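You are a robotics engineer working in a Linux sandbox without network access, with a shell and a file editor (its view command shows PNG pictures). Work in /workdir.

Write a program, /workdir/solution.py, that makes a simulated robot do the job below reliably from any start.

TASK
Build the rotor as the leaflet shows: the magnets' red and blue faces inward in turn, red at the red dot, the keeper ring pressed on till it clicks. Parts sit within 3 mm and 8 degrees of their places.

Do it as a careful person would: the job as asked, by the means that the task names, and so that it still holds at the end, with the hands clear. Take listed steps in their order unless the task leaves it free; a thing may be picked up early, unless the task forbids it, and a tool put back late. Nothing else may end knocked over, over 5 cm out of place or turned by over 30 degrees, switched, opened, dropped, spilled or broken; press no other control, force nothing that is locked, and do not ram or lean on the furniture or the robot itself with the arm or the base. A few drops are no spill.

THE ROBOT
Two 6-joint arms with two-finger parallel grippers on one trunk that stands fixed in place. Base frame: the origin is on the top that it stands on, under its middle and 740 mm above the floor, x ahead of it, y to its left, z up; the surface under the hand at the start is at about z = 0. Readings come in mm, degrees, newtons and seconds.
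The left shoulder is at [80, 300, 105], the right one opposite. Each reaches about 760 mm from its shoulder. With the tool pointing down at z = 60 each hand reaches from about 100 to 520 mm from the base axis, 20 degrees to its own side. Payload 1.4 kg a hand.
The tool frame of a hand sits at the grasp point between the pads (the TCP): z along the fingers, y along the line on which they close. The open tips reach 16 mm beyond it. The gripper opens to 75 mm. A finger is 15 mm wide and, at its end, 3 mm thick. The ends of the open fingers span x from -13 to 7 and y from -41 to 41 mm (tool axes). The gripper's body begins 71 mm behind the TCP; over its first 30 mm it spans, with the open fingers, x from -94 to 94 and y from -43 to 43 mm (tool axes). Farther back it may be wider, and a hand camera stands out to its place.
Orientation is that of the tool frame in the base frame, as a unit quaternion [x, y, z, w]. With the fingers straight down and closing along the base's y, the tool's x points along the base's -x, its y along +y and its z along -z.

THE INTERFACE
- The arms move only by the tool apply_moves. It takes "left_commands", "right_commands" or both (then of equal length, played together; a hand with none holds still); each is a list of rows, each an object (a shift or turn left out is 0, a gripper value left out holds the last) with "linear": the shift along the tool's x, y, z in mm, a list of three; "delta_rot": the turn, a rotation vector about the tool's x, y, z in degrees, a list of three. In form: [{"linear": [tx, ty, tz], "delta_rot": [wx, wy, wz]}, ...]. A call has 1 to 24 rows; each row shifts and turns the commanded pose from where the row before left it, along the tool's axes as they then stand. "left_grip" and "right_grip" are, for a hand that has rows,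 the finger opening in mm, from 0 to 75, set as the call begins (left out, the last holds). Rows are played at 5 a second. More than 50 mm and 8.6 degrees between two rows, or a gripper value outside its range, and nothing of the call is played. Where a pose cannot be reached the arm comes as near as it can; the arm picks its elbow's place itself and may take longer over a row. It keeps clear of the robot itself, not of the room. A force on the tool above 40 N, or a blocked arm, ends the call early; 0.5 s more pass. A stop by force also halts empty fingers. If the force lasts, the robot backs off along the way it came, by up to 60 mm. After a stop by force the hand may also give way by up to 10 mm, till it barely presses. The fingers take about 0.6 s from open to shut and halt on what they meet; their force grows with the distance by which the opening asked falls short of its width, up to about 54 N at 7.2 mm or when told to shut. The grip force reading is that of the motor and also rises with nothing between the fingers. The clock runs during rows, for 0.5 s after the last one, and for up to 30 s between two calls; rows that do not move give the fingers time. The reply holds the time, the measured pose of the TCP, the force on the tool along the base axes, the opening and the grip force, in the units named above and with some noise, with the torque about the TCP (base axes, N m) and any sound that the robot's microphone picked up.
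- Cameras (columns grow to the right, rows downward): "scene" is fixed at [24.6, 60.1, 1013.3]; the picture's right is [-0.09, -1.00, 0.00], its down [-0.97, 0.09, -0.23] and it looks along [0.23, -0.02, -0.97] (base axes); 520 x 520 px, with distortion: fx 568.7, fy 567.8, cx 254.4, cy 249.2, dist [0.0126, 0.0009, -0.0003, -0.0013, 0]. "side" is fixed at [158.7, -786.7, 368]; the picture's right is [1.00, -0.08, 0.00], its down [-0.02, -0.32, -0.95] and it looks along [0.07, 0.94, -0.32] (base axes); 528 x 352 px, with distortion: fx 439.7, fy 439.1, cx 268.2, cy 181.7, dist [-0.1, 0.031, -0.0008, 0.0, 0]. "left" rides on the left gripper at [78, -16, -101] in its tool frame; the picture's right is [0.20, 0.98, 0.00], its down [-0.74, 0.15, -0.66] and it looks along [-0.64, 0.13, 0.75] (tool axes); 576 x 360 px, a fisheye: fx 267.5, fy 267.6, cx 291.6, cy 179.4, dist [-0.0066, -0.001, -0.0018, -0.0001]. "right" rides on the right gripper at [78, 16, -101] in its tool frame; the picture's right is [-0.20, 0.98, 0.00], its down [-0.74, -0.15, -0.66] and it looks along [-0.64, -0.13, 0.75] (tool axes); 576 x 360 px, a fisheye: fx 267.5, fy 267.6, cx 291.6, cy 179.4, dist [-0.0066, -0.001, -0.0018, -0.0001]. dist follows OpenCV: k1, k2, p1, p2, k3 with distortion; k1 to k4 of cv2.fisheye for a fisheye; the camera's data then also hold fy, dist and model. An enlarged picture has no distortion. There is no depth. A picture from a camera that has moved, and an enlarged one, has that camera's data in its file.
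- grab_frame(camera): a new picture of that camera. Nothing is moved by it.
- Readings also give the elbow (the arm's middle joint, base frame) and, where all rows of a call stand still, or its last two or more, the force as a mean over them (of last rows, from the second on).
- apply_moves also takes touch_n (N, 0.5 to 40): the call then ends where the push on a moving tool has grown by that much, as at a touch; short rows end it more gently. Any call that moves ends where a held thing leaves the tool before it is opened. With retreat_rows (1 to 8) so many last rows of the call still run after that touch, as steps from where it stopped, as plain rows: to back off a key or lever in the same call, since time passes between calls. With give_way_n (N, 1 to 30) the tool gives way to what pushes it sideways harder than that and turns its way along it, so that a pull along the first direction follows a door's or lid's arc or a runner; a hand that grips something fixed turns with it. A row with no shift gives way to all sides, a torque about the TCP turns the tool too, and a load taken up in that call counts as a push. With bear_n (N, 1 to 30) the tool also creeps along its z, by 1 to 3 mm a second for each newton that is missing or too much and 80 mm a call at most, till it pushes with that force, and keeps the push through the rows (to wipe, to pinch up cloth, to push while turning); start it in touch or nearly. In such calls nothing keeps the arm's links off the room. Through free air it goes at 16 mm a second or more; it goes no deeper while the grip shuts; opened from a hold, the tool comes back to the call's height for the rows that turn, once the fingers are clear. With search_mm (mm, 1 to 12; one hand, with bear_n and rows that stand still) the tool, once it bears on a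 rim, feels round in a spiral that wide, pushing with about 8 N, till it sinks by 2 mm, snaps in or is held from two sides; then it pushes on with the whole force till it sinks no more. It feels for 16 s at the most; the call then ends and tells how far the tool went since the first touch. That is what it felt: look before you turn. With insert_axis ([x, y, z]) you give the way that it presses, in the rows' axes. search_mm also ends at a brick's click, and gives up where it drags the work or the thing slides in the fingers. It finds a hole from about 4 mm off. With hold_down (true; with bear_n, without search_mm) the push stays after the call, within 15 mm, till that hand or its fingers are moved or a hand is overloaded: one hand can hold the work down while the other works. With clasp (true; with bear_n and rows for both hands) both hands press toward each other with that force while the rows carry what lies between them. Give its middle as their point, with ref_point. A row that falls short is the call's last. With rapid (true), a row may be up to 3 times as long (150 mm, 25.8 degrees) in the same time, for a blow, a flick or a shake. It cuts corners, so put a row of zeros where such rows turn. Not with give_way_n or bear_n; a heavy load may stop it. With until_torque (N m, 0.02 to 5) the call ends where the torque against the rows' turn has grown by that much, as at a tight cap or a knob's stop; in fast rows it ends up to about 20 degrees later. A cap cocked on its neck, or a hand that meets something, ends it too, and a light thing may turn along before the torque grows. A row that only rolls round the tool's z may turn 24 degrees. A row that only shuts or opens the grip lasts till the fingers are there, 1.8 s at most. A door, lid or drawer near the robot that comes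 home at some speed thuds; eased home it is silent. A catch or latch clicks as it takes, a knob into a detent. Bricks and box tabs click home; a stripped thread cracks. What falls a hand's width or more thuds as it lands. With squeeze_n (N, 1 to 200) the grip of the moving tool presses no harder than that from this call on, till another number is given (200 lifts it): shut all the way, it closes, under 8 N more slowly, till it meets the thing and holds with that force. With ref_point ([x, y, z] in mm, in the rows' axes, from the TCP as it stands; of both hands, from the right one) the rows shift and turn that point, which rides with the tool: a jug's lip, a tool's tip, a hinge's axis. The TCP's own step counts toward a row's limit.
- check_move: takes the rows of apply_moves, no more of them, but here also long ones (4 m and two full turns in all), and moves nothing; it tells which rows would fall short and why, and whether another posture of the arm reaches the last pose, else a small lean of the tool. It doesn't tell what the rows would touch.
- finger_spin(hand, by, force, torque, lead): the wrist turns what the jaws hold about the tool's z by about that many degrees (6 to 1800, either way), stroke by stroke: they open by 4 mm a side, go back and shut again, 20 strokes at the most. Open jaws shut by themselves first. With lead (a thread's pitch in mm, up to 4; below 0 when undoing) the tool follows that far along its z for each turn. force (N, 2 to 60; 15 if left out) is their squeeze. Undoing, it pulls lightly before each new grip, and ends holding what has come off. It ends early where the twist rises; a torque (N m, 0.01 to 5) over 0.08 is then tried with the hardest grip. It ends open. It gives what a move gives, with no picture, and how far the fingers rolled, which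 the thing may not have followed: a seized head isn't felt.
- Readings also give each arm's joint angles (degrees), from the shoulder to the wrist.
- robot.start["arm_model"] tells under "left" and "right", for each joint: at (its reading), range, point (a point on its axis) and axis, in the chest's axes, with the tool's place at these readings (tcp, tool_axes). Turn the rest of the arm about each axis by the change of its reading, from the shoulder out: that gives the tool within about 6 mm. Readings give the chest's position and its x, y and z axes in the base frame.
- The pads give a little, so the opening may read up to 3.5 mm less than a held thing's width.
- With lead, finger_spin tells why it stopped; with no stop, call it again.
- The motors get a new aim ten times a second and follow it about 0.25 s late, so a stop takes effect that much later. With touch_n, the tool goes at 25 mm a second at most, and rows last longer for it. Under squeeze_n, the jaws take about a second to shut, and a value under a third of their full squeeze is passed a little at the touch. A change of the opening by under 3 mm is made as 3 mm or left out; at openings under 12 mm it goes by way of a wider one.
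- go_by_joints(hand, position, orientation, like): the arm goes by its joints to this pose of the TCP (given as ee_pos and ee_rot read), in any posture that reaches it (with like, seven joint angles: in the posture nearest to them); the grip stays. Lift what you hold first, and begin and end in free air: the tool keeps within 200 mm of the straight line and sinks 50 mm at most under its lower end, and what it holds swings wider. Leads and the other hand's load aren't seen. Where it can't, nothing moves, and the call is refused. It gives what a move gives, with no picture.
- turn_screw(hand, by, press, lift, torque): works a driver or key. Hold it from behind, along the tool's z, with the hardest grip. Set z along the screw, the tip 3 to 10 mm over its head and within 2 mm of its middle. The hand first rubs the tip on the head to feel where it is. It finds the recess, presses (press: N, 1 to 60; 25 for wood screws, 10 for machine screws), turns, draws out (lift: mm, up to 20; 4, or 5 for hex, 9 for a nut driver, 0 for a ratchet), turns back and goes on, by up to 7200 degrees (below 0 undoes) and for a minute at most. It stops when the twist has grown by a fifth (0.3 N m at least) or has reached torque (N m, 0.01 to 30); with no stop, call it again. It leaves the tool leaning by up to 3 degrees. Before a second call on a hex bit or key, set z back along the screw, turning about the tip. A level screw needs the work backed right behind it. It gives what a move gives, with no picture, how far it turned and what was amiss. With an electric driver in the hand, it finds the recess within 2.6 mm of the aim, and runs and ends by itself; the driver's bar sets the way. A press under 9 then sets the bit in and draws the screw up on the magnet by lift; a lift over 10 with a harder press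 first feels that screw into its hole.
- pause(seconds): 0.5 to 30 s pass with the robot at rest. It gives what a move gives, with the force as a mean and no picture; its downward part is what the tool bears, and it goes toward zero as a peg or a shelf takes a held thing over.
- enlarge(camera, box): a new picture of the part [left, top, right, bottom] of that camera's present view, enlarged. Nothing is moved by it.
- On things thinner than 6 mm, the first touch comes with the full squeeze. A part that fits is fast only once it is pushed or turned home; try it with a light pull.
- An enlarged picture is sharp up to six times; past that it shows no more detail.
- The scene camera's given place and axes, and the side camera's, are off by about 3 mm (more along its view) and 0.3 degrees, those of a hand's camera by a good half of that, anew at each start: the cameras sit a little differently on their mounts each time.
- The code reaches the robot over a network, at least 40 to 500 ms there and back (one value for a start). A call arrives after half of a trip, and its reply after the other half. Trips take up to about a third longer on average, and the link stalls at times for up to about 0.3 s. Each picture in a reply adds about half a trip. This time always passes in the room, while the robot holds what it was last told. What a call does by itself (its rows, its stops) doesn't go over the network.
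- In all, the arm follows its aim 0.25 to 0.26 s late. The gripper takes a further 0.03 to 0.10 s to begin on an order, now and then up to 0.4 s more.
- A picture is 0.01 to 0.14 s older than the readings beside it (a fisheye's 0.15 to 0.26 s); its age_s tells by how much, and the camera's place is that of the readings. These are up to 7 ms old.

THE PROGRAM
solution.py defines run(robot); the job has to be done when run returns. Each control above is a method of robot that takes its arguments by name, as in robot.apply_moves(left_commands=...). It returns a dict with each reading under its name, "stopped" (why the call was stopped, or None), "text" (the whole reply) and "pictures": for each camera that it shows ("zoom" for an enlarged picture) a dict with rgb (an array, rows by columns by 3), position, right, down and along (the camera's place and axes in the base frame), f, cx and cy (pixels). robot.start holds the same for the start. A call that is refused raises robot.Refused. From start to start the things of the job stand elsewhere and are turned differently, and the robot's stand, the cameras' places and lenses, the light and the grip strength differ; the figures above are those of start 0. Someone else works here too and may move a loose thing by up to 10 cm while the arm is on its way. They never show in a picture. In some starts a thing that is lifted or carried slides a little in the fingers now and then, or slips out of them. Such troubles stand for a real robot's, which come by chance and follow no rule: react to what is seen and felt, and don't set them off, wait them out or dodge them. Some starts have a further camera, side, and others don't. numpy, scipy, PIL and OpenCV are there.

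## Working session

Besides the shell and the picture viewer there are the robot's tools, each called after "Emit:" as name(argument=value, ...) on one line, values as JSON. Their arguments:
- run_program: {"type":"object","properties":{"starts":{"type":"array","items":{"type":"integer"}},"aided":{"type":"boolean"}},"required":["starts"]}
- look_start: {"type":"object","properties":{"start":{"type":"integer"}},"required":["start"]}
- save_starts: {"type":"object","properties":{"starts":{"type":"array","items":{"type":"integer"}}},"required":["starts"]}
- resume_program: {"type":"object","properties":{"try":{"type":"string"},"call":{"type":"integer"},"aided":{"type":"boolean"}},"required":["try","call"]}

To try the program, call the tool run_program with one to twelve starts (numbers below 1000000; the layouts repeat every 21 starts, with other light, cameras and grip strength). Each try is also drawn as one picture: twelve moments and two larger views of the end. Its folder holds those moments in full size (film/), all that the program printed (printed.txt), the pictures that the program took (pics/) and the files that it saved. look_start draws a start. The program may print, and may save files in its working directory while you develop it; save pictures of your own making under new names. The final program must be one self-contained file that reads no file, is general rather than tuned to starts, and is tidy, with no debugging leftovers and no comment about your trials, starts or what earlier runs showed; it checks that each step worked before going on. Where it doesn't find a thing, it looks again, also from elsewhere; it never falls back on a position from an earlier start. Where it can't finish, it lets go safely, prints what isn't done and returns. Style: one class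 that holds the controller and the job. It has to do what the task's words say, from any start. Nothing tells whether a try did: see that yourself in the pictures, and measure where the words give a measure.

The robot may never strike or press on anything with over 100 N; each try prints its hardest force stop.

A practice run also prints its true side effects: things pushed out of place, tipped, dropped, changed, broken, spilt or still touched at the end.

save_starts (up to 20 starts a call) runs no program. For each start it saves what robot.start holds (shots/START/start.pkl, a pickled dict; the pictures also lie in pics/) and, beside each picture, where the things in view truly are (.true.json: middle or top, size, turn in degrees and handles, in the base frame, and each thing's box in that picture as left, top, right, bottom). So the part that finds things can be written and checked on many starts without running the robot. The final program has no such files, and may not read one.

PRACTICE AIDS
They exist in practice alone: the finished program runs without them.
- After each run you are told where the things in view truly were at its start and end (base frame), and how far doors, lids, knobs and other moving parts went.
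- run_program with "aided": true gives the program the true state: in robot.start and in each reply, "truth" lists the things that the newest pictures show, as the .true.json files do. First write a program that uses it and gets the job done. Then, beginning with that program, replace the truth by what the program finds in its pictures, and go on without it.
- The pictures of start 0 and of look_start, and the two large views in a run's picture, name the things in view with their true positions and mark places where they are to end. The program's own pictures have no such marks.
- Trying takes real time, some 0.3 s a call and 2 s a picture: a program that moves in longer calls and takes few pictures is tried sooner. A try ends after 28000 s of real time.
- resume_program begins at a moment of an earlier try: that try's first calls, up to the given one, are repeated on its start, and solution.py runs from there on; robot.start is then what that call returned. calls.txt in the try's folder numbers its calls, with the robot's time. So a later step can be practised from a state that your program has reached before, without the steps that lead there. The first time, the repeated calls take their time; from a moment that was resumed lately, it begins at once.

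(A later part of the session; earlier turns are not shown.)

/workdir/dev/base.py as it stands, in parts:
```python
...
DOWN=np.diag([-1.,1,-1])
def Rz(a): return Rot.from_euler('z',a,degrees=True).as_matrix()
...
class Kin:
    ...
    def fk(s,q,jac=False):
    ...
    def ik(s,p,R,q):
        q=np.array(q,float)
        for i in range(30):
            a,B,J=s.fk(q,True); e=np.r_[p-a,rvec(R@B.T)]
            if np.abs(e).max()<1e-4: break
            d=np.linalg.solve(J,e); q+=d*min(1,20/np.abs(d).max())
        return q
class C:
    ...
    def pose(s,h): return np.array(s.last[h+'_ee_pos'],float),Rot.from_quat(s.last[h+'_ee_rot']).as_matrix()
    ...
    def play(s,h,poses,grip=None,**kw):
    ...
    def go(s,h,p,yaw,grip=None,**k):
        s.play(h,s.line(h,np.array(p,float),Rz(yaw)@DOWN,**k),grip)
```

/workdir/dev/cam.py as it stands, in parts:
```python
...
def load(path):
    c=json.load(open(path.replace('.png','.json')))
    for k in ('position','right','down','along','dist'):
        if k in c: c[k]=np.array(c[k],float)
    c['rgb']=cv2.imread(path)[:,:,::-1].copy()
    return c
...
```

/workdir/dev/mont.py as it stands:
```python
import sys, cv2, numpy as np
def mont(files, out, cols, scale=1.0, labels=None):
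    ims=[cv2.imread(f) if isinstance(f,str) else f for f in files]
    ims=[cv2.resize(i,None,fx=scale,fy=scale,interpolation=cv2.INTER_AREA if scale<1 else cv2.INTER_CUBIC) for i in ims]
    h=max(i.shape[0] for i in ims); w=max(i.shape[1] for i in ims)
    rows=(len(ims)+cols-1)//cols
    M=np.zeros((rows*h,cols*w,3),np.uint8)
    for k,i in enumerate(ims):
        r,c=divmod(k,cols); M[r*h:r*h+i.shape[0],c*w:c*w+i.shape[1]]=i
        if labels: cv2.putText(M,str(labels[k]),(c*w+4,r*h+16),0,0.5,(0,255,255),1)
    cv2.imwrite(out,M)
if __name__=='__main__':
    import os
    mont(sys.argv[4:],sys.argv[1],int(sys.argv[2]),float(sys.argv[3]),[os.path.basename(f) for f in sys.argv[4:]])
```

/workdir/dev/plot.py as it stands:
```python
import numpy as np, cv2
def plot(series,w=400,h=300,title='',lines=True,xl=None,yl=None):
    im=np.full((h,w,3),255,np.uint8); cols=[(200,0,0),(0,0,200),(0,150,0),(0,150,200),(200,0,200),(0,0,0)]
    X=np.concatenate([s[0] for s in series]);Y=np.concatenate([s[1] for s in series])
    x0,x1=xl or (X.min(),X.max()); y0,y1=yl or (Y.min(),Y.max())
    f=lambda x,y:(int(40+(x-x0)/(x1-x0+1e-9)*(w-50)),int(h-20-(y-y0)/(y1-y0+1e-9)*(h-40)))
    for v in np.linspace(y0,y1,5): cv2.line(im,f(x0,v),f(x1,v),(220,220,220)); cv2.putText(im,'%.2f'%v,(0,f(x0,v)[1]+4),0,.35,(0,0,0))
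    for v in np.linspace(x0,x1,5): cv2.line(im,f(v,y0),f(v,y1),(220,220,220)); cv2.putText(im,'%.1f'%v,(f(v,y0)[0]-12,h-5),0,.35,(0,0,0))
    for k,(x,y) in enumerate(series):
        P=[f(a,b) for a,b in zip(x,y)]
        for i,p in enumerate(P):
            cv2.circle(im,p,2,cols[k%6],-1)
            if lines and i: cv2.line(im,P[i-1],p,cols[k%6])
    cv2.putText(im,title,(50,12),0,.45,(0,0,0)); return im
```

View /workdir/dev/m.png

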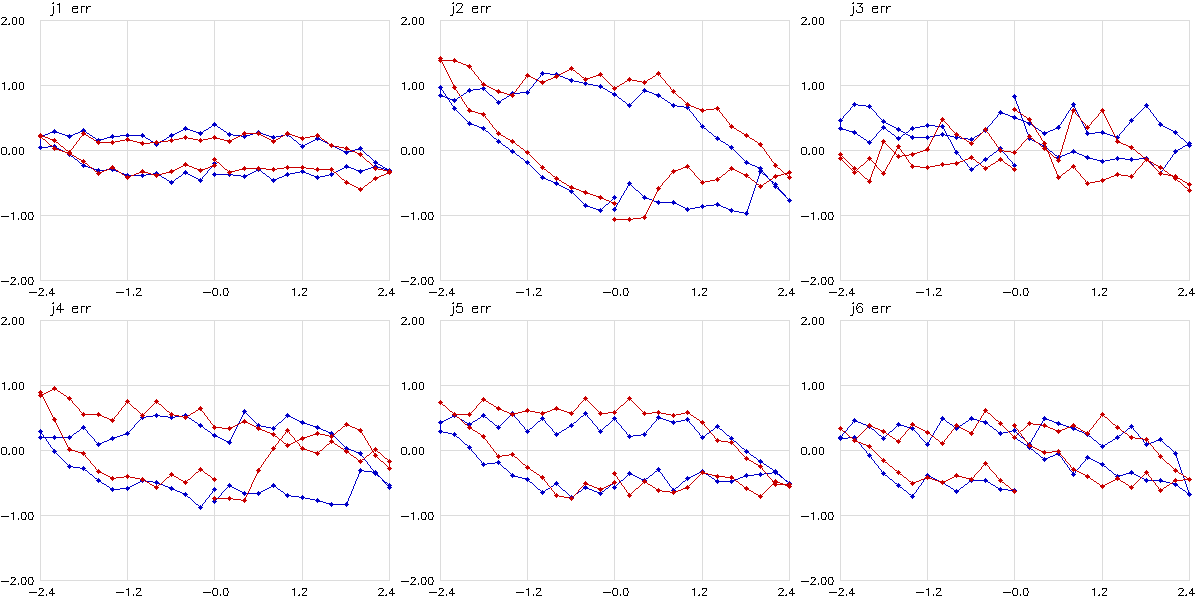

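```bash
cd /workdir; cat dev/base.py > solution.py; cat >> solution.py <<'E'
def run(robot):
    c=C(robot); h='left'; K=c.kin[h]; np.set_printoptions(suppress=True,precision=2,linewidth=150)
    log=[]; pics=[]
    def snap(h,box=None):
        r=robot.enlarge(camera=h,box=box) if box else robot.grab_frame(camera=h)
        p=list(r['pictures'].values())[0]
        pics.append(dict(h=h,pic=p,last={k:v for k,v in c.last.items() if k not in('pictures','text')},box=box))
    c.go(h,[330,30,100],-60,grip=75)
    snap(h,[200,90,400,190])
    for g in (40,0):
        c.play(h,[c.cmd[h]]*4,grip=g); snap(h,[240,100,340,200])
    B=np.array([.3,.9,.4,.55,.55,.45])
    rng=np.random.default_rng(0)
    def ff(p,R,n):
        q=K.ik(*c.pose(h),c.q(h)); g=K.ik(p,R,q); s=np.clip((g-q)/.15,-1,1)
        c.play(h,[K.fk(q+(g-q)*i/n+B*s) for i in range(1,n+1)]+[K.fk(g+B*s)])
        return K.ik(*c.pose(h),q)-g,c.pose(h)[0]-p,g-q
    for i in range(6):
        p=np.array([330,30,90])+rng.uniform(-8,8,3); R=Rz(-60+rng.uniform(-2,2))@DOWN
        for k in range(3): log.append(('ff%d'%k,*ff(p,R,2)))
        log.append(('down',*ff(p-[0,0,20],R,5)))
        log.append(('down2',*ff(p-[0,0,30],R,4)))
    for h,yaws in (('left',(-150,-110,-70,-30,10,50)),('right',(-50,-10,30,70,110,150))):
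        for y in yaws:
            for z in (100,70):
                p=np.array([325,30,z])+Rz(y)@[0,47,0]*(1 if z>80 else -1)
                c.go(h,p,y,grip=5); c.play(h,[c.cmd[h]]); snap(h)
        sg=1 if h=='left' else -1
        for yy,yaw in ((175,-90),(335,-90),(255,90)):
            c.go(h,[235,30+sg*(yy-30),90],sg*yaw,grip=25); c.play(h,[c.cmd[h]]); snap(h)
        c.go(h,[330,sg*330,140],0)
    pickle.dump((log,pics,{k:v for k,v in robot.start.items()}),open('log.pkl','wb'))
E
```

```text
(no output)
```

Emit:
run_program(starts=[0,5])

```text
start 0: the program ran to its end; ended at 190 s after 128 calls; force stops 0; side effects: none; picture: runs/008_start0/film.png
truly, at the start (base frame, mm): steel rotor ring middle [379.0, 299.0, 15.0], turned 144.0 degrees; rotor magnet middle [235.0, 335.0, 20.0], turned -90.0 degrees; rotor magnet middle [235.0, 295.0, 20.0], turned -90.0 degrees; rotor magnet middle [235.0, 255.0, 20.0], turned 90.0 degrees; rotor magnet middle [235.0, 215.0, 20.0], turned -90.0 degrees; rotor magnet middle [235.0, 175.0, 20.0], turned 90.0 degrees; rotor magnet middle [235.0, -115.0, 20.0], turned 90.0 degrees; rotor magnet middle [235.0, -155.0, 20.0], turned 90.0 degrees; rotor magnet middle [235.0, -195.0, 20.0], turned -90.0 degrees; rotor magnet middle [235.0, -235.0, 20.0], turned 90.0 degrees; rotor magnet middle [235.0, -275.0, 20.0], turned -90.0 degrees; keeper ring middle [363.0, -204.0, 6.0], turned 174.0 degrees; leaflet middle [576.0, -59.0, 133.0], turned -98.0 degrees
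truly, at the end (base frame, mm): steel rotor ring middle [379.0, 299.0, 15.0], turned 144.0 degrees; rotor magnet middle [235.0, 335.0, 20.0], turned -90.0 degrees; rotor magnet middle [235.0, 295.0, 20.0], turned -90.0 degrees; rotor magnet middle [235.0, 255.0, 20.0], turned 90.0 degrees; rotor magnet middle [235.0, 215.0, 20.0], turned -90.0 degrees; rotor magnet middle [235.0, 175.0, 20.0], turned 90.0 degrees; rotor magnet middle [235.0, -115.0, 20.0], turned 90.0 degrees; rotor magnet middle [235.0, -155.0, 20.0], turned 90.0 degrees; rotor magnet middle [235.0, -195.0, 20.0], turned -90.0 degrees; rotor magnet middle [235.0, -235.0, 20.0], turned 90.0 degrees; rotor magnet middle [235.0, -275.0, 20.0], turned -90.0 degrees; keeper ring middle [363.0, -204.0, 6.0], turned 174.0 degrees; leaflet middle [576.0, -59.0, 133.0], turned -98.0 degrees

start 5: the program ran to its end; ended at 154 s after 128 calls; force stops 0; side effects: none; picture: runs/008_start5/film.png
truly, at the start (base frame, mm): steel rotor ring middle [391.0, 259.0, 15.0], turned -54.0 degrees; rotor magnet middle [235.0, 335.0, 20.0], turned -90.0 degrees; rotor magnet middle [235.0, 295.0, 20.0], turned -90.0 degrees; rotor magnet middle [235.0, 255.0, 20.0], turned 90.0 degrees; rotor magnet middle [235.0, 215.0, 20.0], turned -90.0 degrees; rotor magnet middle [235.0, 175.0, 20.0], turned 90.0 degrees; rotor magnet middle [235.0, -115.0, 20.0], turned 90.0 degrees; rotor magnet middle [235.0, -155.0, 20.0], turned 90.0 degrees; rotor magnet middle [235.0, -195.0, 20.0], turned -90.0 degrees; rotor magnet middle [235.0, -235.0, 20.0], turned 90.0 degrees; rotor magnet middle [235.0, -275.0, 20.0], turned -90.0 degrees; keeper ring middle [345.0, -175.0, 6.0], turned -110.0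 degrees; leaflet middle [617.0, -69.0, 133.0], turned -94.0 degrees
truly, at the end (base frame, mm): steel rotor ring middle [391.0, 259.0, 15.0], turned -54.0 degrees; rotor magnet middle [235.0, 335.0, 20.0], turned -90.0 degrees; rotor magnet middle [235.0, 295.0, 20.0], turned -90.0 degrees; rotor magnet middle [235.0, 255.0, 20.0], turned 90.0 degrees; rotor magnet middle [235.0, 215.0, 20.0], turned -90.0 degrees; rotor magnet middle [235.0, 175.0, 20.0], turned 90.0 degrees; rotor magnet middle [235.0, -115.0, 20.0], turned 90.0 degrees; rotor magnet middle [235.0, -155.0, 20.0], turned 90.0 degrees; rotor magnet middle [235.0, -195.0, 20.0], turned -90.0 degrees; rotor magnet middle [235.0, -235.0, 20.0], turned 90.0 degrees; rotor magnet middle [235.0, -275.0, 20.0], turned -90.0 degrees; keeper ring middle [345.0, -175.0, 6.0], turned -110.0 degrees; leaflet middle [617.0, -69.0, 133.0], turned -94.0 degrees
```

```bash
cd /workdir; rm dev/m.png; python3 - <<'E'
import sys,glob,pickle; sys.path.insert(0,'dev')
from plot import *; from mont import mont
np.set_printoptions(suppress=True,precision=2,linewidth=150)
L=[pickle.load(open(d+'/log.pkl','rb')) for d in sorted(glob.glob('runs/*'))[-2:]]
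for l,_,_ in L:
    for n in ('ff0','ff1','ff2','down','down2'):
        e=np.array([r[1] for r in l if r[0]==n]); p=np.array([r[2] for r in l if r[0]==n]); print(n,e.mean(0),e.std(0),p.mean(0),p.std(0))
mont([p['pic']['rgb'][:,:,::-1] for p in L[0][1][:3]],'dev/m.png',3,0.9)
E
```

```text
ff0 [ 0.1  -0.05  0.55 -0.21 -0.03  0.03] [0.14 0.14 0.37 0.18 0.03 0.09] [-1.45  0.42 -1.84] [0.98 0.76 0.96]
ff1 [-0.02 -0.01  0.38 -0.1  -0.05 -0.06] [0.11 0.11 0.31 0.25 0.05 0.08] [-0.7   0.79 -1.39] [0.81 0.76 1.15]
ff2 [ 0.07  0.05  0.11  0.05 -0.02  0.01] [0.09 0.06 0.21 0.18 0.05 0.06] [-0.86  0.09 -0.69] [0.87 0.45 0.88]
down [ 0.04 -0.08  0.14 -0.04 -0.01  0.02] [0.08 0.12 0.37 0.27 0.05 0.11] [-0.46  0.05 -0.02] [0.48 0.58 1.13]
down2 [ 0.05 -0.03  0.24 -0.16 -0.05  0.01] [0.1  0.13 0.18 0.12 0.05 0.04] [-0.61 -0.1  -0.8 ] [0.6  0.34 0.5 ]
ff0 [-0.06  0.01  0.3  -0.15 -0.03 -0.02] [0.17 0.25 0.52 0.38 0.19 0.2 ] [-0.21  0.67 -1.29] [1.24 1.   1.14]
ff1 [ 0.01  0.01  0.22 -0.12 -0.03  0.05] [0.12 0.16 0.23 0.17 0.08 0.15] [-0.4   0.12 -1.  ] [0.62 0.74 0.56]
ff2 [-0.05  0.07  0.07 -0.04  0.01 -0.01] [0.12 0.09 0.17 0.07 0.12 0.09] [ 0.14  0.35 -0.72] [0.39 0.97 0.78]
down [ 0.02 -0.03  0.04  0.15 -0.07  0.07] [0.13 0.07 0.33 0.24 0.08 0.08] [-0.81  0.3   0.13] [1.09 0.58 1.36]
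down2 [-0.05  0.01  0.2   0.09  0.01 -0.03] [0.15 0.22 0.29 0.21 0.08 0.16] [-0.65  1.2  -0.74] [0.67 0.94 1.63]
```

View /workdir/dev/m.png

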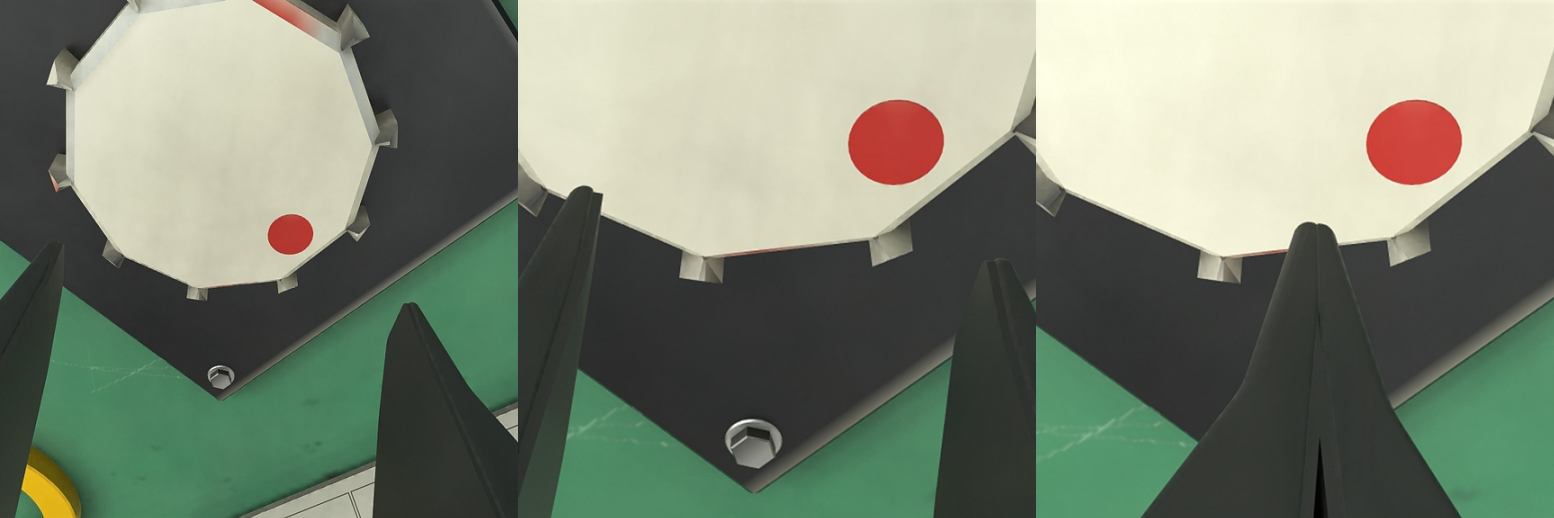

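```bash
cd /workdir; cat > dev/vis.py <<'E'
import numpy as np, cv2
from scipy.spatial.transform import Rotation as Rot
from scipy.ndimage import map_coordinates, gaussian_filter1d
def Rz(a): return Rot.from_euler('z',a,degrees=True).as_matrix()
def rot(v): return Rot.from_rotvec(v,degrees=True).as_matrix()
def rvec(R): return Rot.from_matrix(R).as_rotvec(degrees=True)
def axes(c): return Rot.from_matrix(np.array([c['right'],c['down'],c['along']]).T).as_matrix()
def pixels(c,d):
    x,y,z=d[...,0],d[...,1],d[...,2]
    if c.get('model')=='fisheye':
        r=np.hypot(x,y)+1e-9; th=np.arctan2(r,z); k=c['dist']; t2=th*th
        td=th*(1+t2*(k[0]+t2*(k[1]+t2*(k[2]+t2*k[3]))))/r
        a,b=x*td,y*td
    else:
        z=np.maximum(z,1e-3); a,b=x/z,y/z
        if c.get('dist') is not None:
            k1,k2,p1,p2,k3=c['dist']; r2=a*a+b*b; g=1+k1*r2+k2*r2**2+k3*r2**3
            a,b=a*g+2*p1*a*b+p2*(r2+2*a*a), b*g+p1*(r2+2*b*b)+2*p2*a*b
    return np.stack([c['cx']+c['f']*a,c['cy']+c.get('fy',c['f'])*b],-1)
def sample(img,uv):
    s=uv.shape[:-1]; u=uv.reshape(-1,2).astype(np.float32); n=len(u); pad=-n%1024
    u=np.vstack([u,np.zeros((pad,2),np.float32)]).reshape(-1,1024,2)
    o=cv2.remap(img,u[...,0],u[...,1],cv2.INTER_LINEAR,borderMode=cv2.BORDER_REPLICATE)
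    return o.reshape((n+pad,)+img.shape[2:])[:n].reshape(s+img.shape[2:])
def seg(a,b,step=2.,trim=0.):
    a,b=np.array(a,float),np.array(b,float); L=np.linalg.norm(b-a); t=(b-a)/L
    s=np.linspace(trim,L-trim,max(2,int((L-2*trim)/step)+1)); return a+s[:,None]*t
E
python3 - <<'E'
import sys,glob,pickle; sys.path.insert(0,'dev')
from mont import mont
import cv2
L=pickle.load(open('runs/008_start5/log.pkl','rb'))
mont([L[1][i]['pic']['rgb'][:,:,::-1] for i in (3,6,13,15,16,17,20,30,32)],'dev/m.png',3,0.9)
E
```

```text
(no output)
```

View /workdir/dev/m.png

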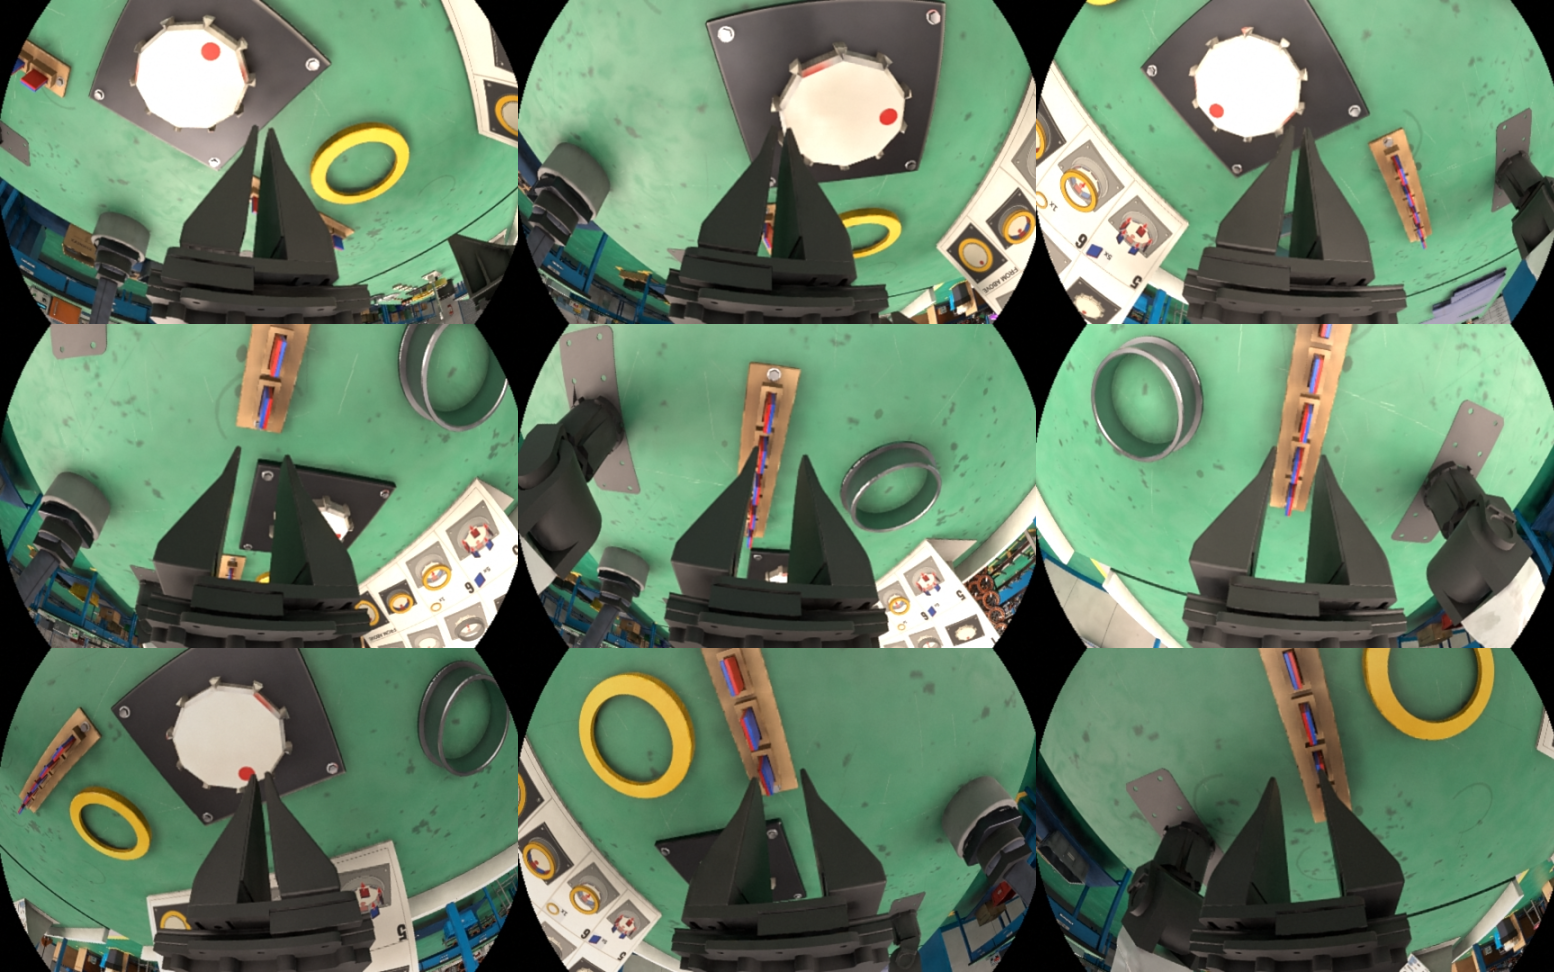

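```bash
cd /workdir; cat >> dev/vis.py <<'E'
LUM=np.ones(3)/3; GREEN=np.array([-1.,1,0]); RB=np.array([1.,0,-1])
def line(a,b,out,w,step=2.,trim=0.):
    P=seg(a,b,step,trim); t=np.array(b,float)-a; t/=np.linalg.norm(t)
    return np.hstack([P,np.tile(np.r_[t,out,w],(len(P),1))])
def circle(c,r,w,step=2.):
    a=np.linspace(0,2*np.pi,int(2*np.pi*r/step),endpoint=False); n=np.c_[np.cos(a),np.sin(a),0*a]
    return np.hstack([c+r*n,np.c_[-n[:,1],n[:,0],0*a],n,np.tile(w,(len(a),1))])
def box_outline(hx,hy,z0,z1,eye,w,step=3.,c=(0,0)):
    E=[]; c=np.r_[c,0]
    for n,half,off in (((1,0,0),hy,hx),((-1,0,0),hy,hx),((0,1,0),hx,hy),((0,-1,0),hx,hy)):
        n=np.array(n,float); t=np.array([-n[1],n[0],0]); m=c+n*off+[0,0,z0 if (eye-c)@n>off else z1]
        E.append(line(m-t*half,m+t*half,n,w,step,3))
    return np.vstack(E)
G=dict(a0=41,zt=24,a1=44.2,zs=20.5,dot=31.3,rd=6.5,L=80,zp=7)
def jig_edges(eye,f,G=G):
    E=[circle(np.array([G['dot'],0,G['zt']]),G['rd'],GREEN*.7,1.2),box_outline(G['L'],G['L'],0,G['zp'],eye,GREEN)]
    for k in range(10):
        n=Rz(36*k)[:,0]; t=Rz(36*k)[:,1]
        top=n*G['a0']+[0,0,G['zt']]; sh=n*G['a1']+[0,0,G['zs']]
        a,b=top-eye,sh-eye; width=f*(np.cross(a,b)@t)/np.linalg.norm(a)/np.linalg.norm(b)
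        if -width>3.5 or -width<0: E.append(line(top-t*10,top+t*10,n,-LUM))
        if eye@n<G['a1']-5 and -width>0: E.append(line(sh-t*9,sh+t*9,n,-LUM))
    return np.vstack(E)
def hand_hull(width):
    out=[]
    for s in (1,-1):
        for part in ([(8,16,4),(-14,16,4),(12,-3,8),(-18,-3,8)],[(12,-3,8),(-18,-3,8),(30,-60,38),(-30,-60,38)]):
            out.append(np.array([(x,s*(width/2+d),z) for x,z,t in part for d in (-1,t)]))
    out.append(np.array([(x,y,z) for x in (-30,36) for y in (-95,-45,0,45,95) for z in (-58,-90)]))
    return out
def find(img,c,R,p,E,rng,mask=None,least=4):
    uv=pixels(c,(E[:,:3]-p)@R); t=pixels(c,(E[:,:3]+.3*E[:,3:6]-p)@R)-uv; o=pixels(c,(E[:,:3]+.3*E[:,6:9]-p)@R)-uv
    t/=np.linalg.norm(t,axis=1)[:,None]+1e-9; n=np.c_[-t[:,1],t[:,0]]; n*=np.sign((n*o).sum(1)+1e-12)[:,None]
    h,w=img.shape[:2]; ok=(uv[:,0]>3)&(uv[:,0]<w-4)&(uv[:,1]>3)&(uv[:,1]<h-4)&(((E[:,:3]-p)@R)[:,2]>5)
    if mask is not None: ok&=sample(mask,uv)<.5
    s=np.arange(-rng-2,rng+2.01,.5)
    prof=sum(sample(img,uv[:,None]+n[:,None]*s[None,:,None]+k*t[:,None]) for k in (-1,0,1))/3
    g=gaussian_filter1d(np.einsum('nsc,nc->ns',prof,E[:,9:12]),1.6,axis=1,order=1,mode='nearest')*2
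    peak=(g[:,1:-1]>=g[:,:-2])&(g[:,1:-1]>g[:,2:])&(abs(s[1:-1])<=rng)
    sc=np.where(peak,g[:,1:-1]*np.exp(-.5*(s[1:-1]/(.7*rng))**2),-1); i=sc.argmax(1)+1; r=np.arange(len(i))
    a,b,d=g[r,i-1],g[r,i],g[r,i+1]; off=s[i]+.5*np.clip(.5*(a-d)/(a-2*b+d-1e-9),-.5,.5)
    return uv+n*off[:,None],n,ok,ok&(sc.max(1)>0)&(b>least)
def fit(c,R,p,model,pivot,sig,ranges,mask=None,R0=None,p0=None,dbg=None):
    img=c['rgb'].astype(np.float32); R0=R if R0 is None else R0; p0=p if p0 is None else p0
    lever=R0.T@(pivot-p0)
    def pose(x): Q=rot(x[3:])@R0; return Q,pivot+x[:3]-Q@lever
    x=np.r_[p+R@lever-pivot,rvec(R@R0.T)]
    for rng in ranges:
        R,p=pose(x); E=model(p); m,n,seen,ok=find(img,c,R,p,E,rng,mask); P=E[ok,:3]; m,n=m[ok],n[ok]
        def res(x): Q,q=pose(x); return ((pixels(c,(P-q)@Q)-m)*n).sum(1)
        for it in range(4):
            r=res(x); J=np.array([(res(x+d*1e-3)-r)*1e3 for d in np.eye(6)]).T
            sc=max(.6,rng/4); w=1/(1+(r/sc)**2)**2/(4*sc)**2
            H=J.T@(J*w[:,None])+np.diag(1/sig**2); x=x-np.linalg.solve(H,J.T@(w*r)+x/sig**2)
    R,p=pose(x); r=res(x)
    if dbg is not None: dbg.update(E=E,ok=ok,seen=seen,m=m,r=r,R=R,p=p,cov=np.linalg.inv(H),x=x)
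    return R,p,(abs(r)<1).sum()/max(1,seen.sum())
def overlay(c,d,s=2):
    im=cv2.resize(c['rgb'],None,fx=s,fy=s,interpolation=cv2.INTER_CUBIC)[:,:,::-1].copy()
    uv=pixels(c,(d['E'][:,:3]-d['p'])@d['R']); st=np.zeros(len(uv)); st[d['seen']]=1; st[np.flatnonzero(d['ok'])[abs(d['r'])<1]]=2
    for u,k in zip(uv,st):
        if abs(u).max()<3000: cv2.circle(im,tuple(np.round((u+.5)*s-.5).astype(int)),1,[(255,128,0),(255,0,255),(0,255,255)][int(k)],-1)
    return im
def coarse(c,R,p,P,cls,maps,span,step,yaws,mask=None):
    best=(-1e9,)
    g=np.arange(-span,span+.1,step); D=np.stack(np.meshgrid(g,g,[0.]),-1).reshape(-1,3); h,w=c['rgb'].shape[:2]
    for yaw in yaws:
        uv=pixels(c,((P@Rz(yaw).T)[None]+D[:,None]-p)@R); ok=(uv[...,0]>0)&(uv[...,0]<w-1)&(uv[...,1]>0)&(uv[...,1]<h-1)
        if mask is not None: ok&=sample(mask,uv)<.5
        v=(sample(maps,uv)*cls).sum(-1); sc=(v*ok).sum(1)/np.maximum(ok.sum(1),.4*len(P)); i=sc.argmax()
        if sc[i]>best[0]: best=(sc[i],D[i],yaw)
    return best
E
cat > dev/an1.py <<'E'
import sys,glob,pickle,time; sys.path.insert(0,'dev')
from vis import *; from base import Kin; from mont import mont
np.set_printoptions(suppress=True,precision=1,linewidth=170)
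def handmask(c,Rt,pt,width):
    m=np.zeros(c['rgb'].shape[:2],np.float32)
    for H in hand_hull(width):
        uv=pixels(c,(H@Rt.T+pt-c['position'])@axes(c)); cv2.fillConvexPoly(m,cv2.convexHull(np.clip(uv,-3000,3000).astype(np.int32)),1)
    return cv2.dilate(m,np.ones((5,5)))
def maps(c):
    im=cv2.GaussianBlur(c['rgb'].astype(np.float32),(0,0),1); r,g,b=im.transpose(2,0,1); s=im.sum(2)/3+10
    sq=lambda v:np.clip(v,-1,1)
    green=sq(((g-r)/s-.18)/.1); white=np.minimum(sq((im.min(2)-120)/30),sq((.3-(im.max(2)-im.min(2))/s)/.1)); red=sq(((r-np.maximum(g,b))/s-.5)/.2)
    return np.dstack([green,white,red]).astype(np.float32)
def jigpts():
    a=np.linspace(0,2*np.pi,40,endpoint=False); U=np.c_[np.cos(a),np.sin(a),0*a]; P=[];C=[]
    for r in (30,37): P+=list(U*r+[0,0,24]); C+=[(0,1,0)]*40
    for r in (62,70): P+=list(U*r+[0,0,8]); C+=[(-.5,-.5,0)]*40
    P+=list(U[::2]*4+[31.3,0,24]); C+=[(0,0,1)]*20
    sq=U/abs(U).max(1)[:,None]
    P+=list(sq*74+[0,0,8]); C+=[(-1,0,0)]*40
    P+=list(sq*88); C+=[(1,0,0)]*40
    return np.array(P),np.array(C,np.float32)
if __name__=='__main__':
  ims=[]
  for run in ('runs/008_start0','runs/008_start5'):
    _,pics,start=pickle.load(open(run+'/log.pkl','rb')); J=np.array([325,30,0.]); out=[]
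    for i,s in enumerate(pics):
        h=s['h']; c=s['pic']; pt=np.array(s['last'][h+'_ee_pos']); Rt=Rot.from_quat(s['last'][h+'_ee_rot']).as_matrix()
        if pt[0]<250 or i in (1,2): continue
        K=Kin(start,h); q=K.ik(pt,Rt,np.array(s['last'][h+'_joint angles'])[K.k]); t=time.time()
        m=handmask(c,Rt,pt,s['last'][h+'_gripper_width']); R0=axes(c); p0=c['position']-J
        sc,D,yaw=coarse(c,R0,p0,*jigpts(),maps(c),36,3,(-8,-4,0,4,8),m)
        R,p=Rz(-yaw)@R0,Rz(-yaw)@(p0-D); d={}; k=c['f']/267
        R,p,good=fit(c,R,p,lambda e:jig_edges(e,c['f']),pt-J,np.array([20,20,20,6,6,6.]),[12*k,8*k,6*k,4*k,3,2,2],m,R0,p0,d)
        x=d['x']; dq=K.ik(pt+x[:3],rot(x[3:])@Rt,q)-q
        print(h[0],i,q,'x',x,'dq',dq,'%.2f %.2f'%(sc,good),np.sqrt(np.diag(d['cov'])).round(2)*10,'%.1f'%(time.time()-t))
        out.append((h,q,x,pt,Rt))
        if i in (0,4,13,22): ims.append(cv2.resize(overlay(c,d),None,fx=.66,fy=.66,interpolation=cv2.INTER_AREA)[:475])
    pickle.dump(out,open(run+'/true.pkl','wb'))
  mont(ims[:2]+ims[6:],'dev/m.png',2)
E
python3 dev/an1.py
```

```text
l 0 [ 46.5  34.6  64.7  80.1  89.6 -12.8] x [ 1.7  3.4 -2.8 -0.3  0.1  3.4] dq [-0.9 -0.5  1.3 -1.  -0.2  2.5] 0.95 0.84 [3.1 2.7 3.1 1.9 2.  1.8] 0.3
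l 3 [ 53.   34.3  67.8  78.9  90.  -96.3] x [ 5.7  7.3 -3.7  0.1  0.2  3.6] dq [-1.3  0.3  0.4 -0.5 -0.2  2.3] 0.94 0.96 [4.9 7.4 5.9 4.4 3.6 2.9] 0.2
l 4 [ 51.3  13.2 103.1  64.6  90.  -98.4] x [ 3.4  7.2 -2.6  0.   0.2  3.2] dq [-1.3  0.   0.6 -0.5 -0.1  2. ] 0.93 0.92 [6.5 4.2 6.5 3.5 4.6 2.8] 0.2
l 5 [ 48.4  39.   57.2  83.1  90.  -62.2] x [ 2.5  4.9 -2.8 -0.1  0.4  3.2] dq [-1.   0.2  0.3 -0.3 -0.4  2.2] 0.96 0.99 [7.  7.3 7.6 4.1 4.1 2.6] 0.2
l 6 [ 54.9  21.1  93.1  66.7  90.  -55.3] x [ 2.3  7.8 -4.   0.2 -0.2  3.5] dq [-1.2 -0.4  1.5 -1.   0.2  2.4] 0.94 0.91 [6.7 7.  7.1 6.  4.9 2.6] 0.2
l 7 [ 42.5  38.4  58.3  82.5  90.1 -28.1] x [ 2.   2.9 -1.9 -0.2  0.4  3.2] dq [-0.9  0.4 -0.2 -0.  -0.4  2.3] 0.96 1.00 [9.  6.4 6.6 4.  4.7 3. ] 0.2
l 8 [ 54.3  31.1  78.6  71.5  90.  -16. ] x [ 2.9  5.1 -3.4  0.4  0.4  3.5] dq [-1.2  0.3  0.5 -0.2 -0.2  2.3] 0.96 0.96 [4.3 6.4 6.8 5.2 3.7 2.7] 0.2
l 9 [37.7 31.1 70.2 77.8 90.   7.2] x [ 2.1  1.3 -1.4 -0.3  0.3  3.2] dq [-0.8  0.2  0.  -0.2 -0.4  2.4] 0.96 1.00 [9.2 6.4 7.4 4.  4.6 2.9] 0.2
l 10 [49.9 36.9 67.7 75.6 89.9 19.6] x [ 2.8  2.6 -2.5  0.7  0.5  3.5] dq [-0.8  0.7 -0.4  0.6  0.1  2.7] 0.99 0.94 [5.1 8.2 6.4 5.3 3.8 2.6] 0.2
l 11 [35.8 22.9 83.9 74.1 90.  45.4] x [ 3.2 -0.2 -1.1 -0.   0.5  3.1] dq [-0.7  0.6 -0.5  0.3 -0.3  2.5] 0.96 0.99 [7.  7.7 6.2 4.4 4.5 2.8] 0.2
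l 12 [44.1 39.1 63.9 76.  89.8 54. ] x [ 5.4  1.8 -2.1  0.   0.4  3.5] dq [-0.9  0.5 -0.3  0.1 -0.2  2.6] 1.00 0.98 [7.2 4.1 7.4 3.6 5.  2.9] 0.2
l 13 [39.  13.5 96.  71.2 90.  88.6] x [ 4.9 -0.  -1.4 -0.2  0.5  3.1] dq [-0.8  0.6 -0.4  0.1 -0.5  2.3] 0.96 0.97 [6.5 8.5 6.1 4.9 4.1 3. ] 0.2
l 14 [39.2 34.1 72.4 72.8 90.  88.7] x [ 6.5  0.1 -1.4 -0.2  0.8  3.1] dq [-0.8  1.2 -1.5  0.7 -0.7  2.3] 0.99 0.98 [7.3 4.9 6.4 3.6 4.7 3. ] 0.2
r 18 [43.4 45.7 45.8 87.9 89.2 92.1] x [ 4.1 10.6 -4.9  0.2 -3.1  0.9] dq [ 1.3  0.1  0.8 -3.2  2.   0.4] 0.89 0.96 [10.7  7.5  7.2  4.5  5.4  3.3] 0.2
r 19 [44.2 21.9 91.9 66.9 89.3 92.8] x [ 3.3  9.3 -4.   0.4 -3.6  1. ] dq [ 1.7 -0.4  1.1 -3.6  2.2  0.6] 0.94 0.88 [5.7 6.4 5.9 5.1 5.4 3.2] 0.2
r 20 [47.6 46.7 44.6 87.6 89.4 61.8] x [ 2.2 11.  -5.8  0.3 -3.2  0.7] dq [ 1.5 -0.2  1.3 -3.4  2.2  0.8] 0.96 0.97 [10.2  7.3  7.   4.5  5.7  3.3] 0.2
r 21 [41.5 26.1 87.  67.3 89.5 55.2] x [ 1.2 10.  -4.7 -0.  -3.   1.1] dq [ 1.9 -0.1  0.8 -2.9  2.1  0.8] 0.94 0.96 [6.4 5.9 6.9 4.7 5.9 3.2] 0.2
r 22 [53.1 46.1 45.9 87.  89.6 27.6] x [-0.7 12.1 -6.3 -0.1 -3.3  0.7] dq [ 2.   0.4  0.3 -2.5  2.8  1.2] 0.94 0.87 [ 7.7 12.9  7.2  6.5  4.4  2.9] 0.2
r 23 [42.2 36.  71.8 72.6 89.5 16. ] x [ 0.9  9.8 -5.7 -0.4 -3.   1.2] dq [ 1.9 -0.1  1.  -2.9  2.4  0.7] 0.98 0.97 [ 8.3  3.8 10.4  4.2  8.6  3.3] 0.2
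r 24 [57.8 36.9 61.7 80.3 89.7 -8.1] x [-0.6 11.6 -4.5 -0.1 -3.1  0.6] dq [ 1.9  0.8 -0.4 -1.9  2.7  1.2] 0.92 0.98 [ 6.2 11.7  7.9  6.1  4.2  3.3] 0.2
r 25 [ 46.3  43.4  57.6  79.1  89.6 -19.9] x [ 1.   9.2 -4.7 -0.4 -2.6  1.2] dq [ 1.6  0.3  0.5 -2.2  2.2  0.4] 0.99 0.78 [12.4 10.2  6.1  9.1  8.3  3.6] 0.2
r 26 [ 59.1  27.3  78.   74.8  89.7 -46.5] x [-0.9  9.2 -4.1  0.3 -4.   0.8] dq [ 2.2 -0.5  1.9 -3.6  3.3  1.4] 0.92 0.91 [11.   9.  11.7  5.4  6.5  2.7] 0.2
r 27 [ 51.7  45.8  53.3  79.8  89.8 -54.4] x [-0.5 10.8 -3.9 -0.4 -3.5  1.1] dq [ 2.  -0.1  1.4 -3.1  3.1  0.8] 0.84 0.97 [4.9 5.8 5.8 6.1 4.  3. ] 0.2
r 28 [ 56.2  17.9  91.2  71.2  89.7 -89.5] x [ 1.1  8.2 -0.7  0.4 -4.1  0.8] dq [ 2.1 -0.8  1.8 -3.6  3.2  1.3] 0.93 0.94 [12.2  6.7  9.1  4.2  6.1  3.3] 0.2
r 29 [ 56.5  39.7  63.7  75.2  89.7 -89.3] x [-0.3 10.7 -1.9 -0.1 -4.1  0.9] dq [ 2.1 -0.2  1.5 -3.4  3.6  1. ] 0.87 0.94 [4.5 5.9 4.8 4.6 4.3 2.7] 0.2
l 0 [ 46.3  34.5  64.6  80.1  89.5 -13.2] x [ 2.2 -4.  -3.9 -3.3 -0.  -1.8] dq [-0.6 -1.6  3.1 -3.8 -2.4 -2.3] 0.95 0.75 [4.6 3.5 3.9 2.3 2.3 1.9] 0.2
l 3 [ 52.9  33.7  67.5  78.8  90.  -96.3] x [ 1.8 -7.4 -3.3 -2.4  0.4 -1.6] dq [-0.3 -0.3  0.9 -2.3 -1.8 -2. ] 0.79 0.96 [6.  7.9 6.7 4.5 3.9 3. ] 0.2
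l 4 [ 51.2  13.1 102.5  65.3  90.  -98.4] x [-1.3 -7.3 -2.5 -2.7  0.3 -1.9] dq [-0.1 -0.9  1.5 -2.5 -2.  -2. ] 0.92 0.87 [6.1 4.8 5.3 3.8 4.4 2.9] 0.2
l 5 [ 48.3  39.   56.6  83.4  90.  -62.5] x [ 2.8 -6.9 -3.9 -3.   0.9 -1.9] dq [-0.6 -0.4  1.2 -2.3 -2.8 -2.5] 0.77 0.94 [7.4 7.3 8.3 4.  4.3 3.1] 0.2
l 6 [ 54.9  20.8  93.2  67.   90.  -55.2] x [ 1.2 -5.6 -4.2 -2.8  0.9 -1.6] dq [-0.6 -0.6  1.2 -2.4 -2.4 -2.2] 0.90 0.88 [5.1 5.1 5.8 3.3 3.9 3.1] 0.2
l 7 [ 42.5  38.6  57.9  82.8  90.  -28. ] x [ 2.9 -5.2 -2.8 -3.   0.3 -1.8] dq [-0.5 -0.8  1.5 -2.5 -2.5 -2.3] 0.92 0.97 [10.5  7.2  7.8  4.4  5.4  3.3] 0.2
l 8 [ 54.   31.1  78.3  72.1  89.8 -16.2] x [ 2.2 -5.1 -4.4 -2.4  1.1 -1.5] dq [-0.6  0.1  0.5 -1.8 -2.3 -2.2] 0.88 0.92 [5.  6.1 8.6 5.5 4.8 2.9] 0.2
l 9 [37.5 31.6 69.  78.6 89.9  6.9] x [ 2.8 -2.7 -2.2 -3.6 -0.1 -2.1] dq [-0.9 -1.4  2.4 -3.2 -2.9 -2.9] 0.94 0.86 [13.7  8.6  8.3  4.9  6.5  3.5] 0.2
l 10 [49.6 37.4 66.5 76.7 89.9 19.2] x [ 1.9 -3.3 -2.4 -2.6  0.7 -1.5] dq [-0.6 -0.6  1.5 -2.4 -2.2 -2.1] 0.90 0.82 [6.4 9.6 6.3 5.8 4.3 2.9] 0.2
l 11 [36.  23.2 83.1 74.2 90.  45.4] x [ 1.2 -3.4 -0.5 -3.4 -0.1 -2. ] dq [-0.7 -1.   1.6 -2.6 -2.8 -2.7] 0.95 0.89 [10.2 10.2  6.9  5.5  5.6  3. ] 0.2
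l 12 [44.  40.1 62.6 76.8 90.  53.6] x [ 2.4 -2.9 -1.9 -2.7  0.2 -1.7] dq [-0.6 -0.7  1.7 -2.7 -2.1 -2.3] 0.89 0.82 [10.7  7.4 10.2  6.   6.7  3.3] 0.2
l 13 [38.5 13.4 95.8 71.4 89.9 87.8] x [-1.2 -4.2  1.1 -3.4 -0.2 -2.1] dq [-0.6 -1.2  1.7 -2.7 -2.6 -2.7] 0.93 0.83 [10.2 14.6  7.8  7.2  5.8  3.6] 0.2
l 14 [38.9 34.1 72.2 72.8 90.  88.4] x [ 2.  -3.4  0.6 -3.1  0.2 -1.7] dq [-0.8 -0.5  1.1 -2.3 -2.6 -2.5] 0.95 0.82 [10.7  6.9  6.8  4.9  6.5  3. ] 0.2
r 18 [43.6 45.3 46.5 87.2 89.4 92.3] x [ 7.2 -3.2 -4.7 -0.5  0.5 -0.8] dq [-0.9  1.9 -2.2  1.1  0.  -0.1] 0.95 1.00 [9.3 6.8 6.8 4.2 4.9 3.1] 0.2
r 19 [44.2 21.6 91.8 67.4 89.4 92.8] x [ 6.1 -3.7 -4.6 -0.7  0.7 -0.9] dq [-1.1  1.3 -0.7  0.4  0.  -0.1] 0.92 0.96 [4.5 5.8 5.5 4.6 4.1 2.8] 0.2
r 20 [47.8 47.4 43.8 87.4 89.5 61.3] x [ 6.9 -2.9 -5.3 -0.6  0.5 -1. ] dq [-0.9  1.7 -1.8  0.9  0.   0.1] 1.00 0.95 [10.2  7.2  6.   4.5  5.7  3.2] 0.2
r 21 [41.4 26.3 86.7 67.2 89.7 54.4] x [ 4.5 -2.7 -4.5 -0.3  0.8 -0.6] dq [-0.9  1.2 -0.6  0.2 -0.3 -0.4] 0.94 0.91 [6.5 5.3 7.5 4.3 5.5 2.9] 0.2
r 22 [53.3 46.5 45.5 86.7 89.6 26.8] x [ 6.1 -2.3 -5.4 -1.1  0.3 -1. ] dq [-0.7  1.9 -2.   1.2  0.4  0.3] 0.98 0.89 [ 7.9 11.7  5.6  6.1  4.8  2.8] 0.2
r 23 [42.2 37.1 70.7 73.  89.8 15.4] x [ 4.4 -2.5 -4.6 -0.6  0.6 -0.7] dq [-0.7  1.4 -1.1  0.6  0.1 -0. ] 0.99 0.93 [ 8.4  3.7 10.1  4.2  7.4  3.6] 0.2
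r 24 [57.7 37.6 61.5 79.8 89.8 -8.8] x [ 5.5 -3.4 -5.6 -1.1  0.5 -1.1] dq [-0.9  1.4 -0.9  0.6  0.2  0.2] 0.92 0.91 [ 8.  11.2  8.2  7.1  5.3  2.8] 0.2
r 25 [ 46.2  43.6  57.1  78.6  89.8 -20.6] x [ 5.4 -3.5 -5.  -0.6  1.2 -0.7] dq [-1.   2.1 -2.4  1.5 -0.5 -0.3] 1.00 0.85 [10.2 11.3  7.9 10.   6.6  4. ] 0.2
r 26 [ 58.9  27.1  78.3  74.8  89.6 -47.9] x [ 4.6 -5.4 -6.1 -1.1  0.3 -1. ] dq [-0.9  0.8  0.4 -0.1  0.4  0.1] 0.94 0.88 [12.8 12.2 11.7  7.6  7.2  3.5] 0.2
r 27 [ 51.8  46.8  51.3  80.4  89.8 -55.4] x [ 5.1 -2.5 -6.1 -1.   0.6 -0.6] dq [-0.7  2.1 -2.3  1.3  0.1 -0.1] 0.92 0.99 [5.2 6.7 7.3 6.4 4.3 3.2] 0.2
r 28 [ 56.2  18.2  91.2  70.8  89.8 -90.5] x [ 4.3 -6.2 -5.  -1.   0.1 -1. ] dq [-0.9  0.6  0.5 -0.2  0.5  0.1] 0.90 0.93 [11.6  6.3  9.7  4.1  6.1  3.2] 0.2
r 29 [ 56.5  40.3  62.9  75.4  89.8 -90.4] x [ 6.7 -4.7 -6.7 -1.3  0.2 -0.8] dq [-0.8  1.6 -1.1  0.7  0.5 -0. ] 0.83 0.94 [3.9 5.1 4.7 4.2 3.9 2.7] 0.2
```

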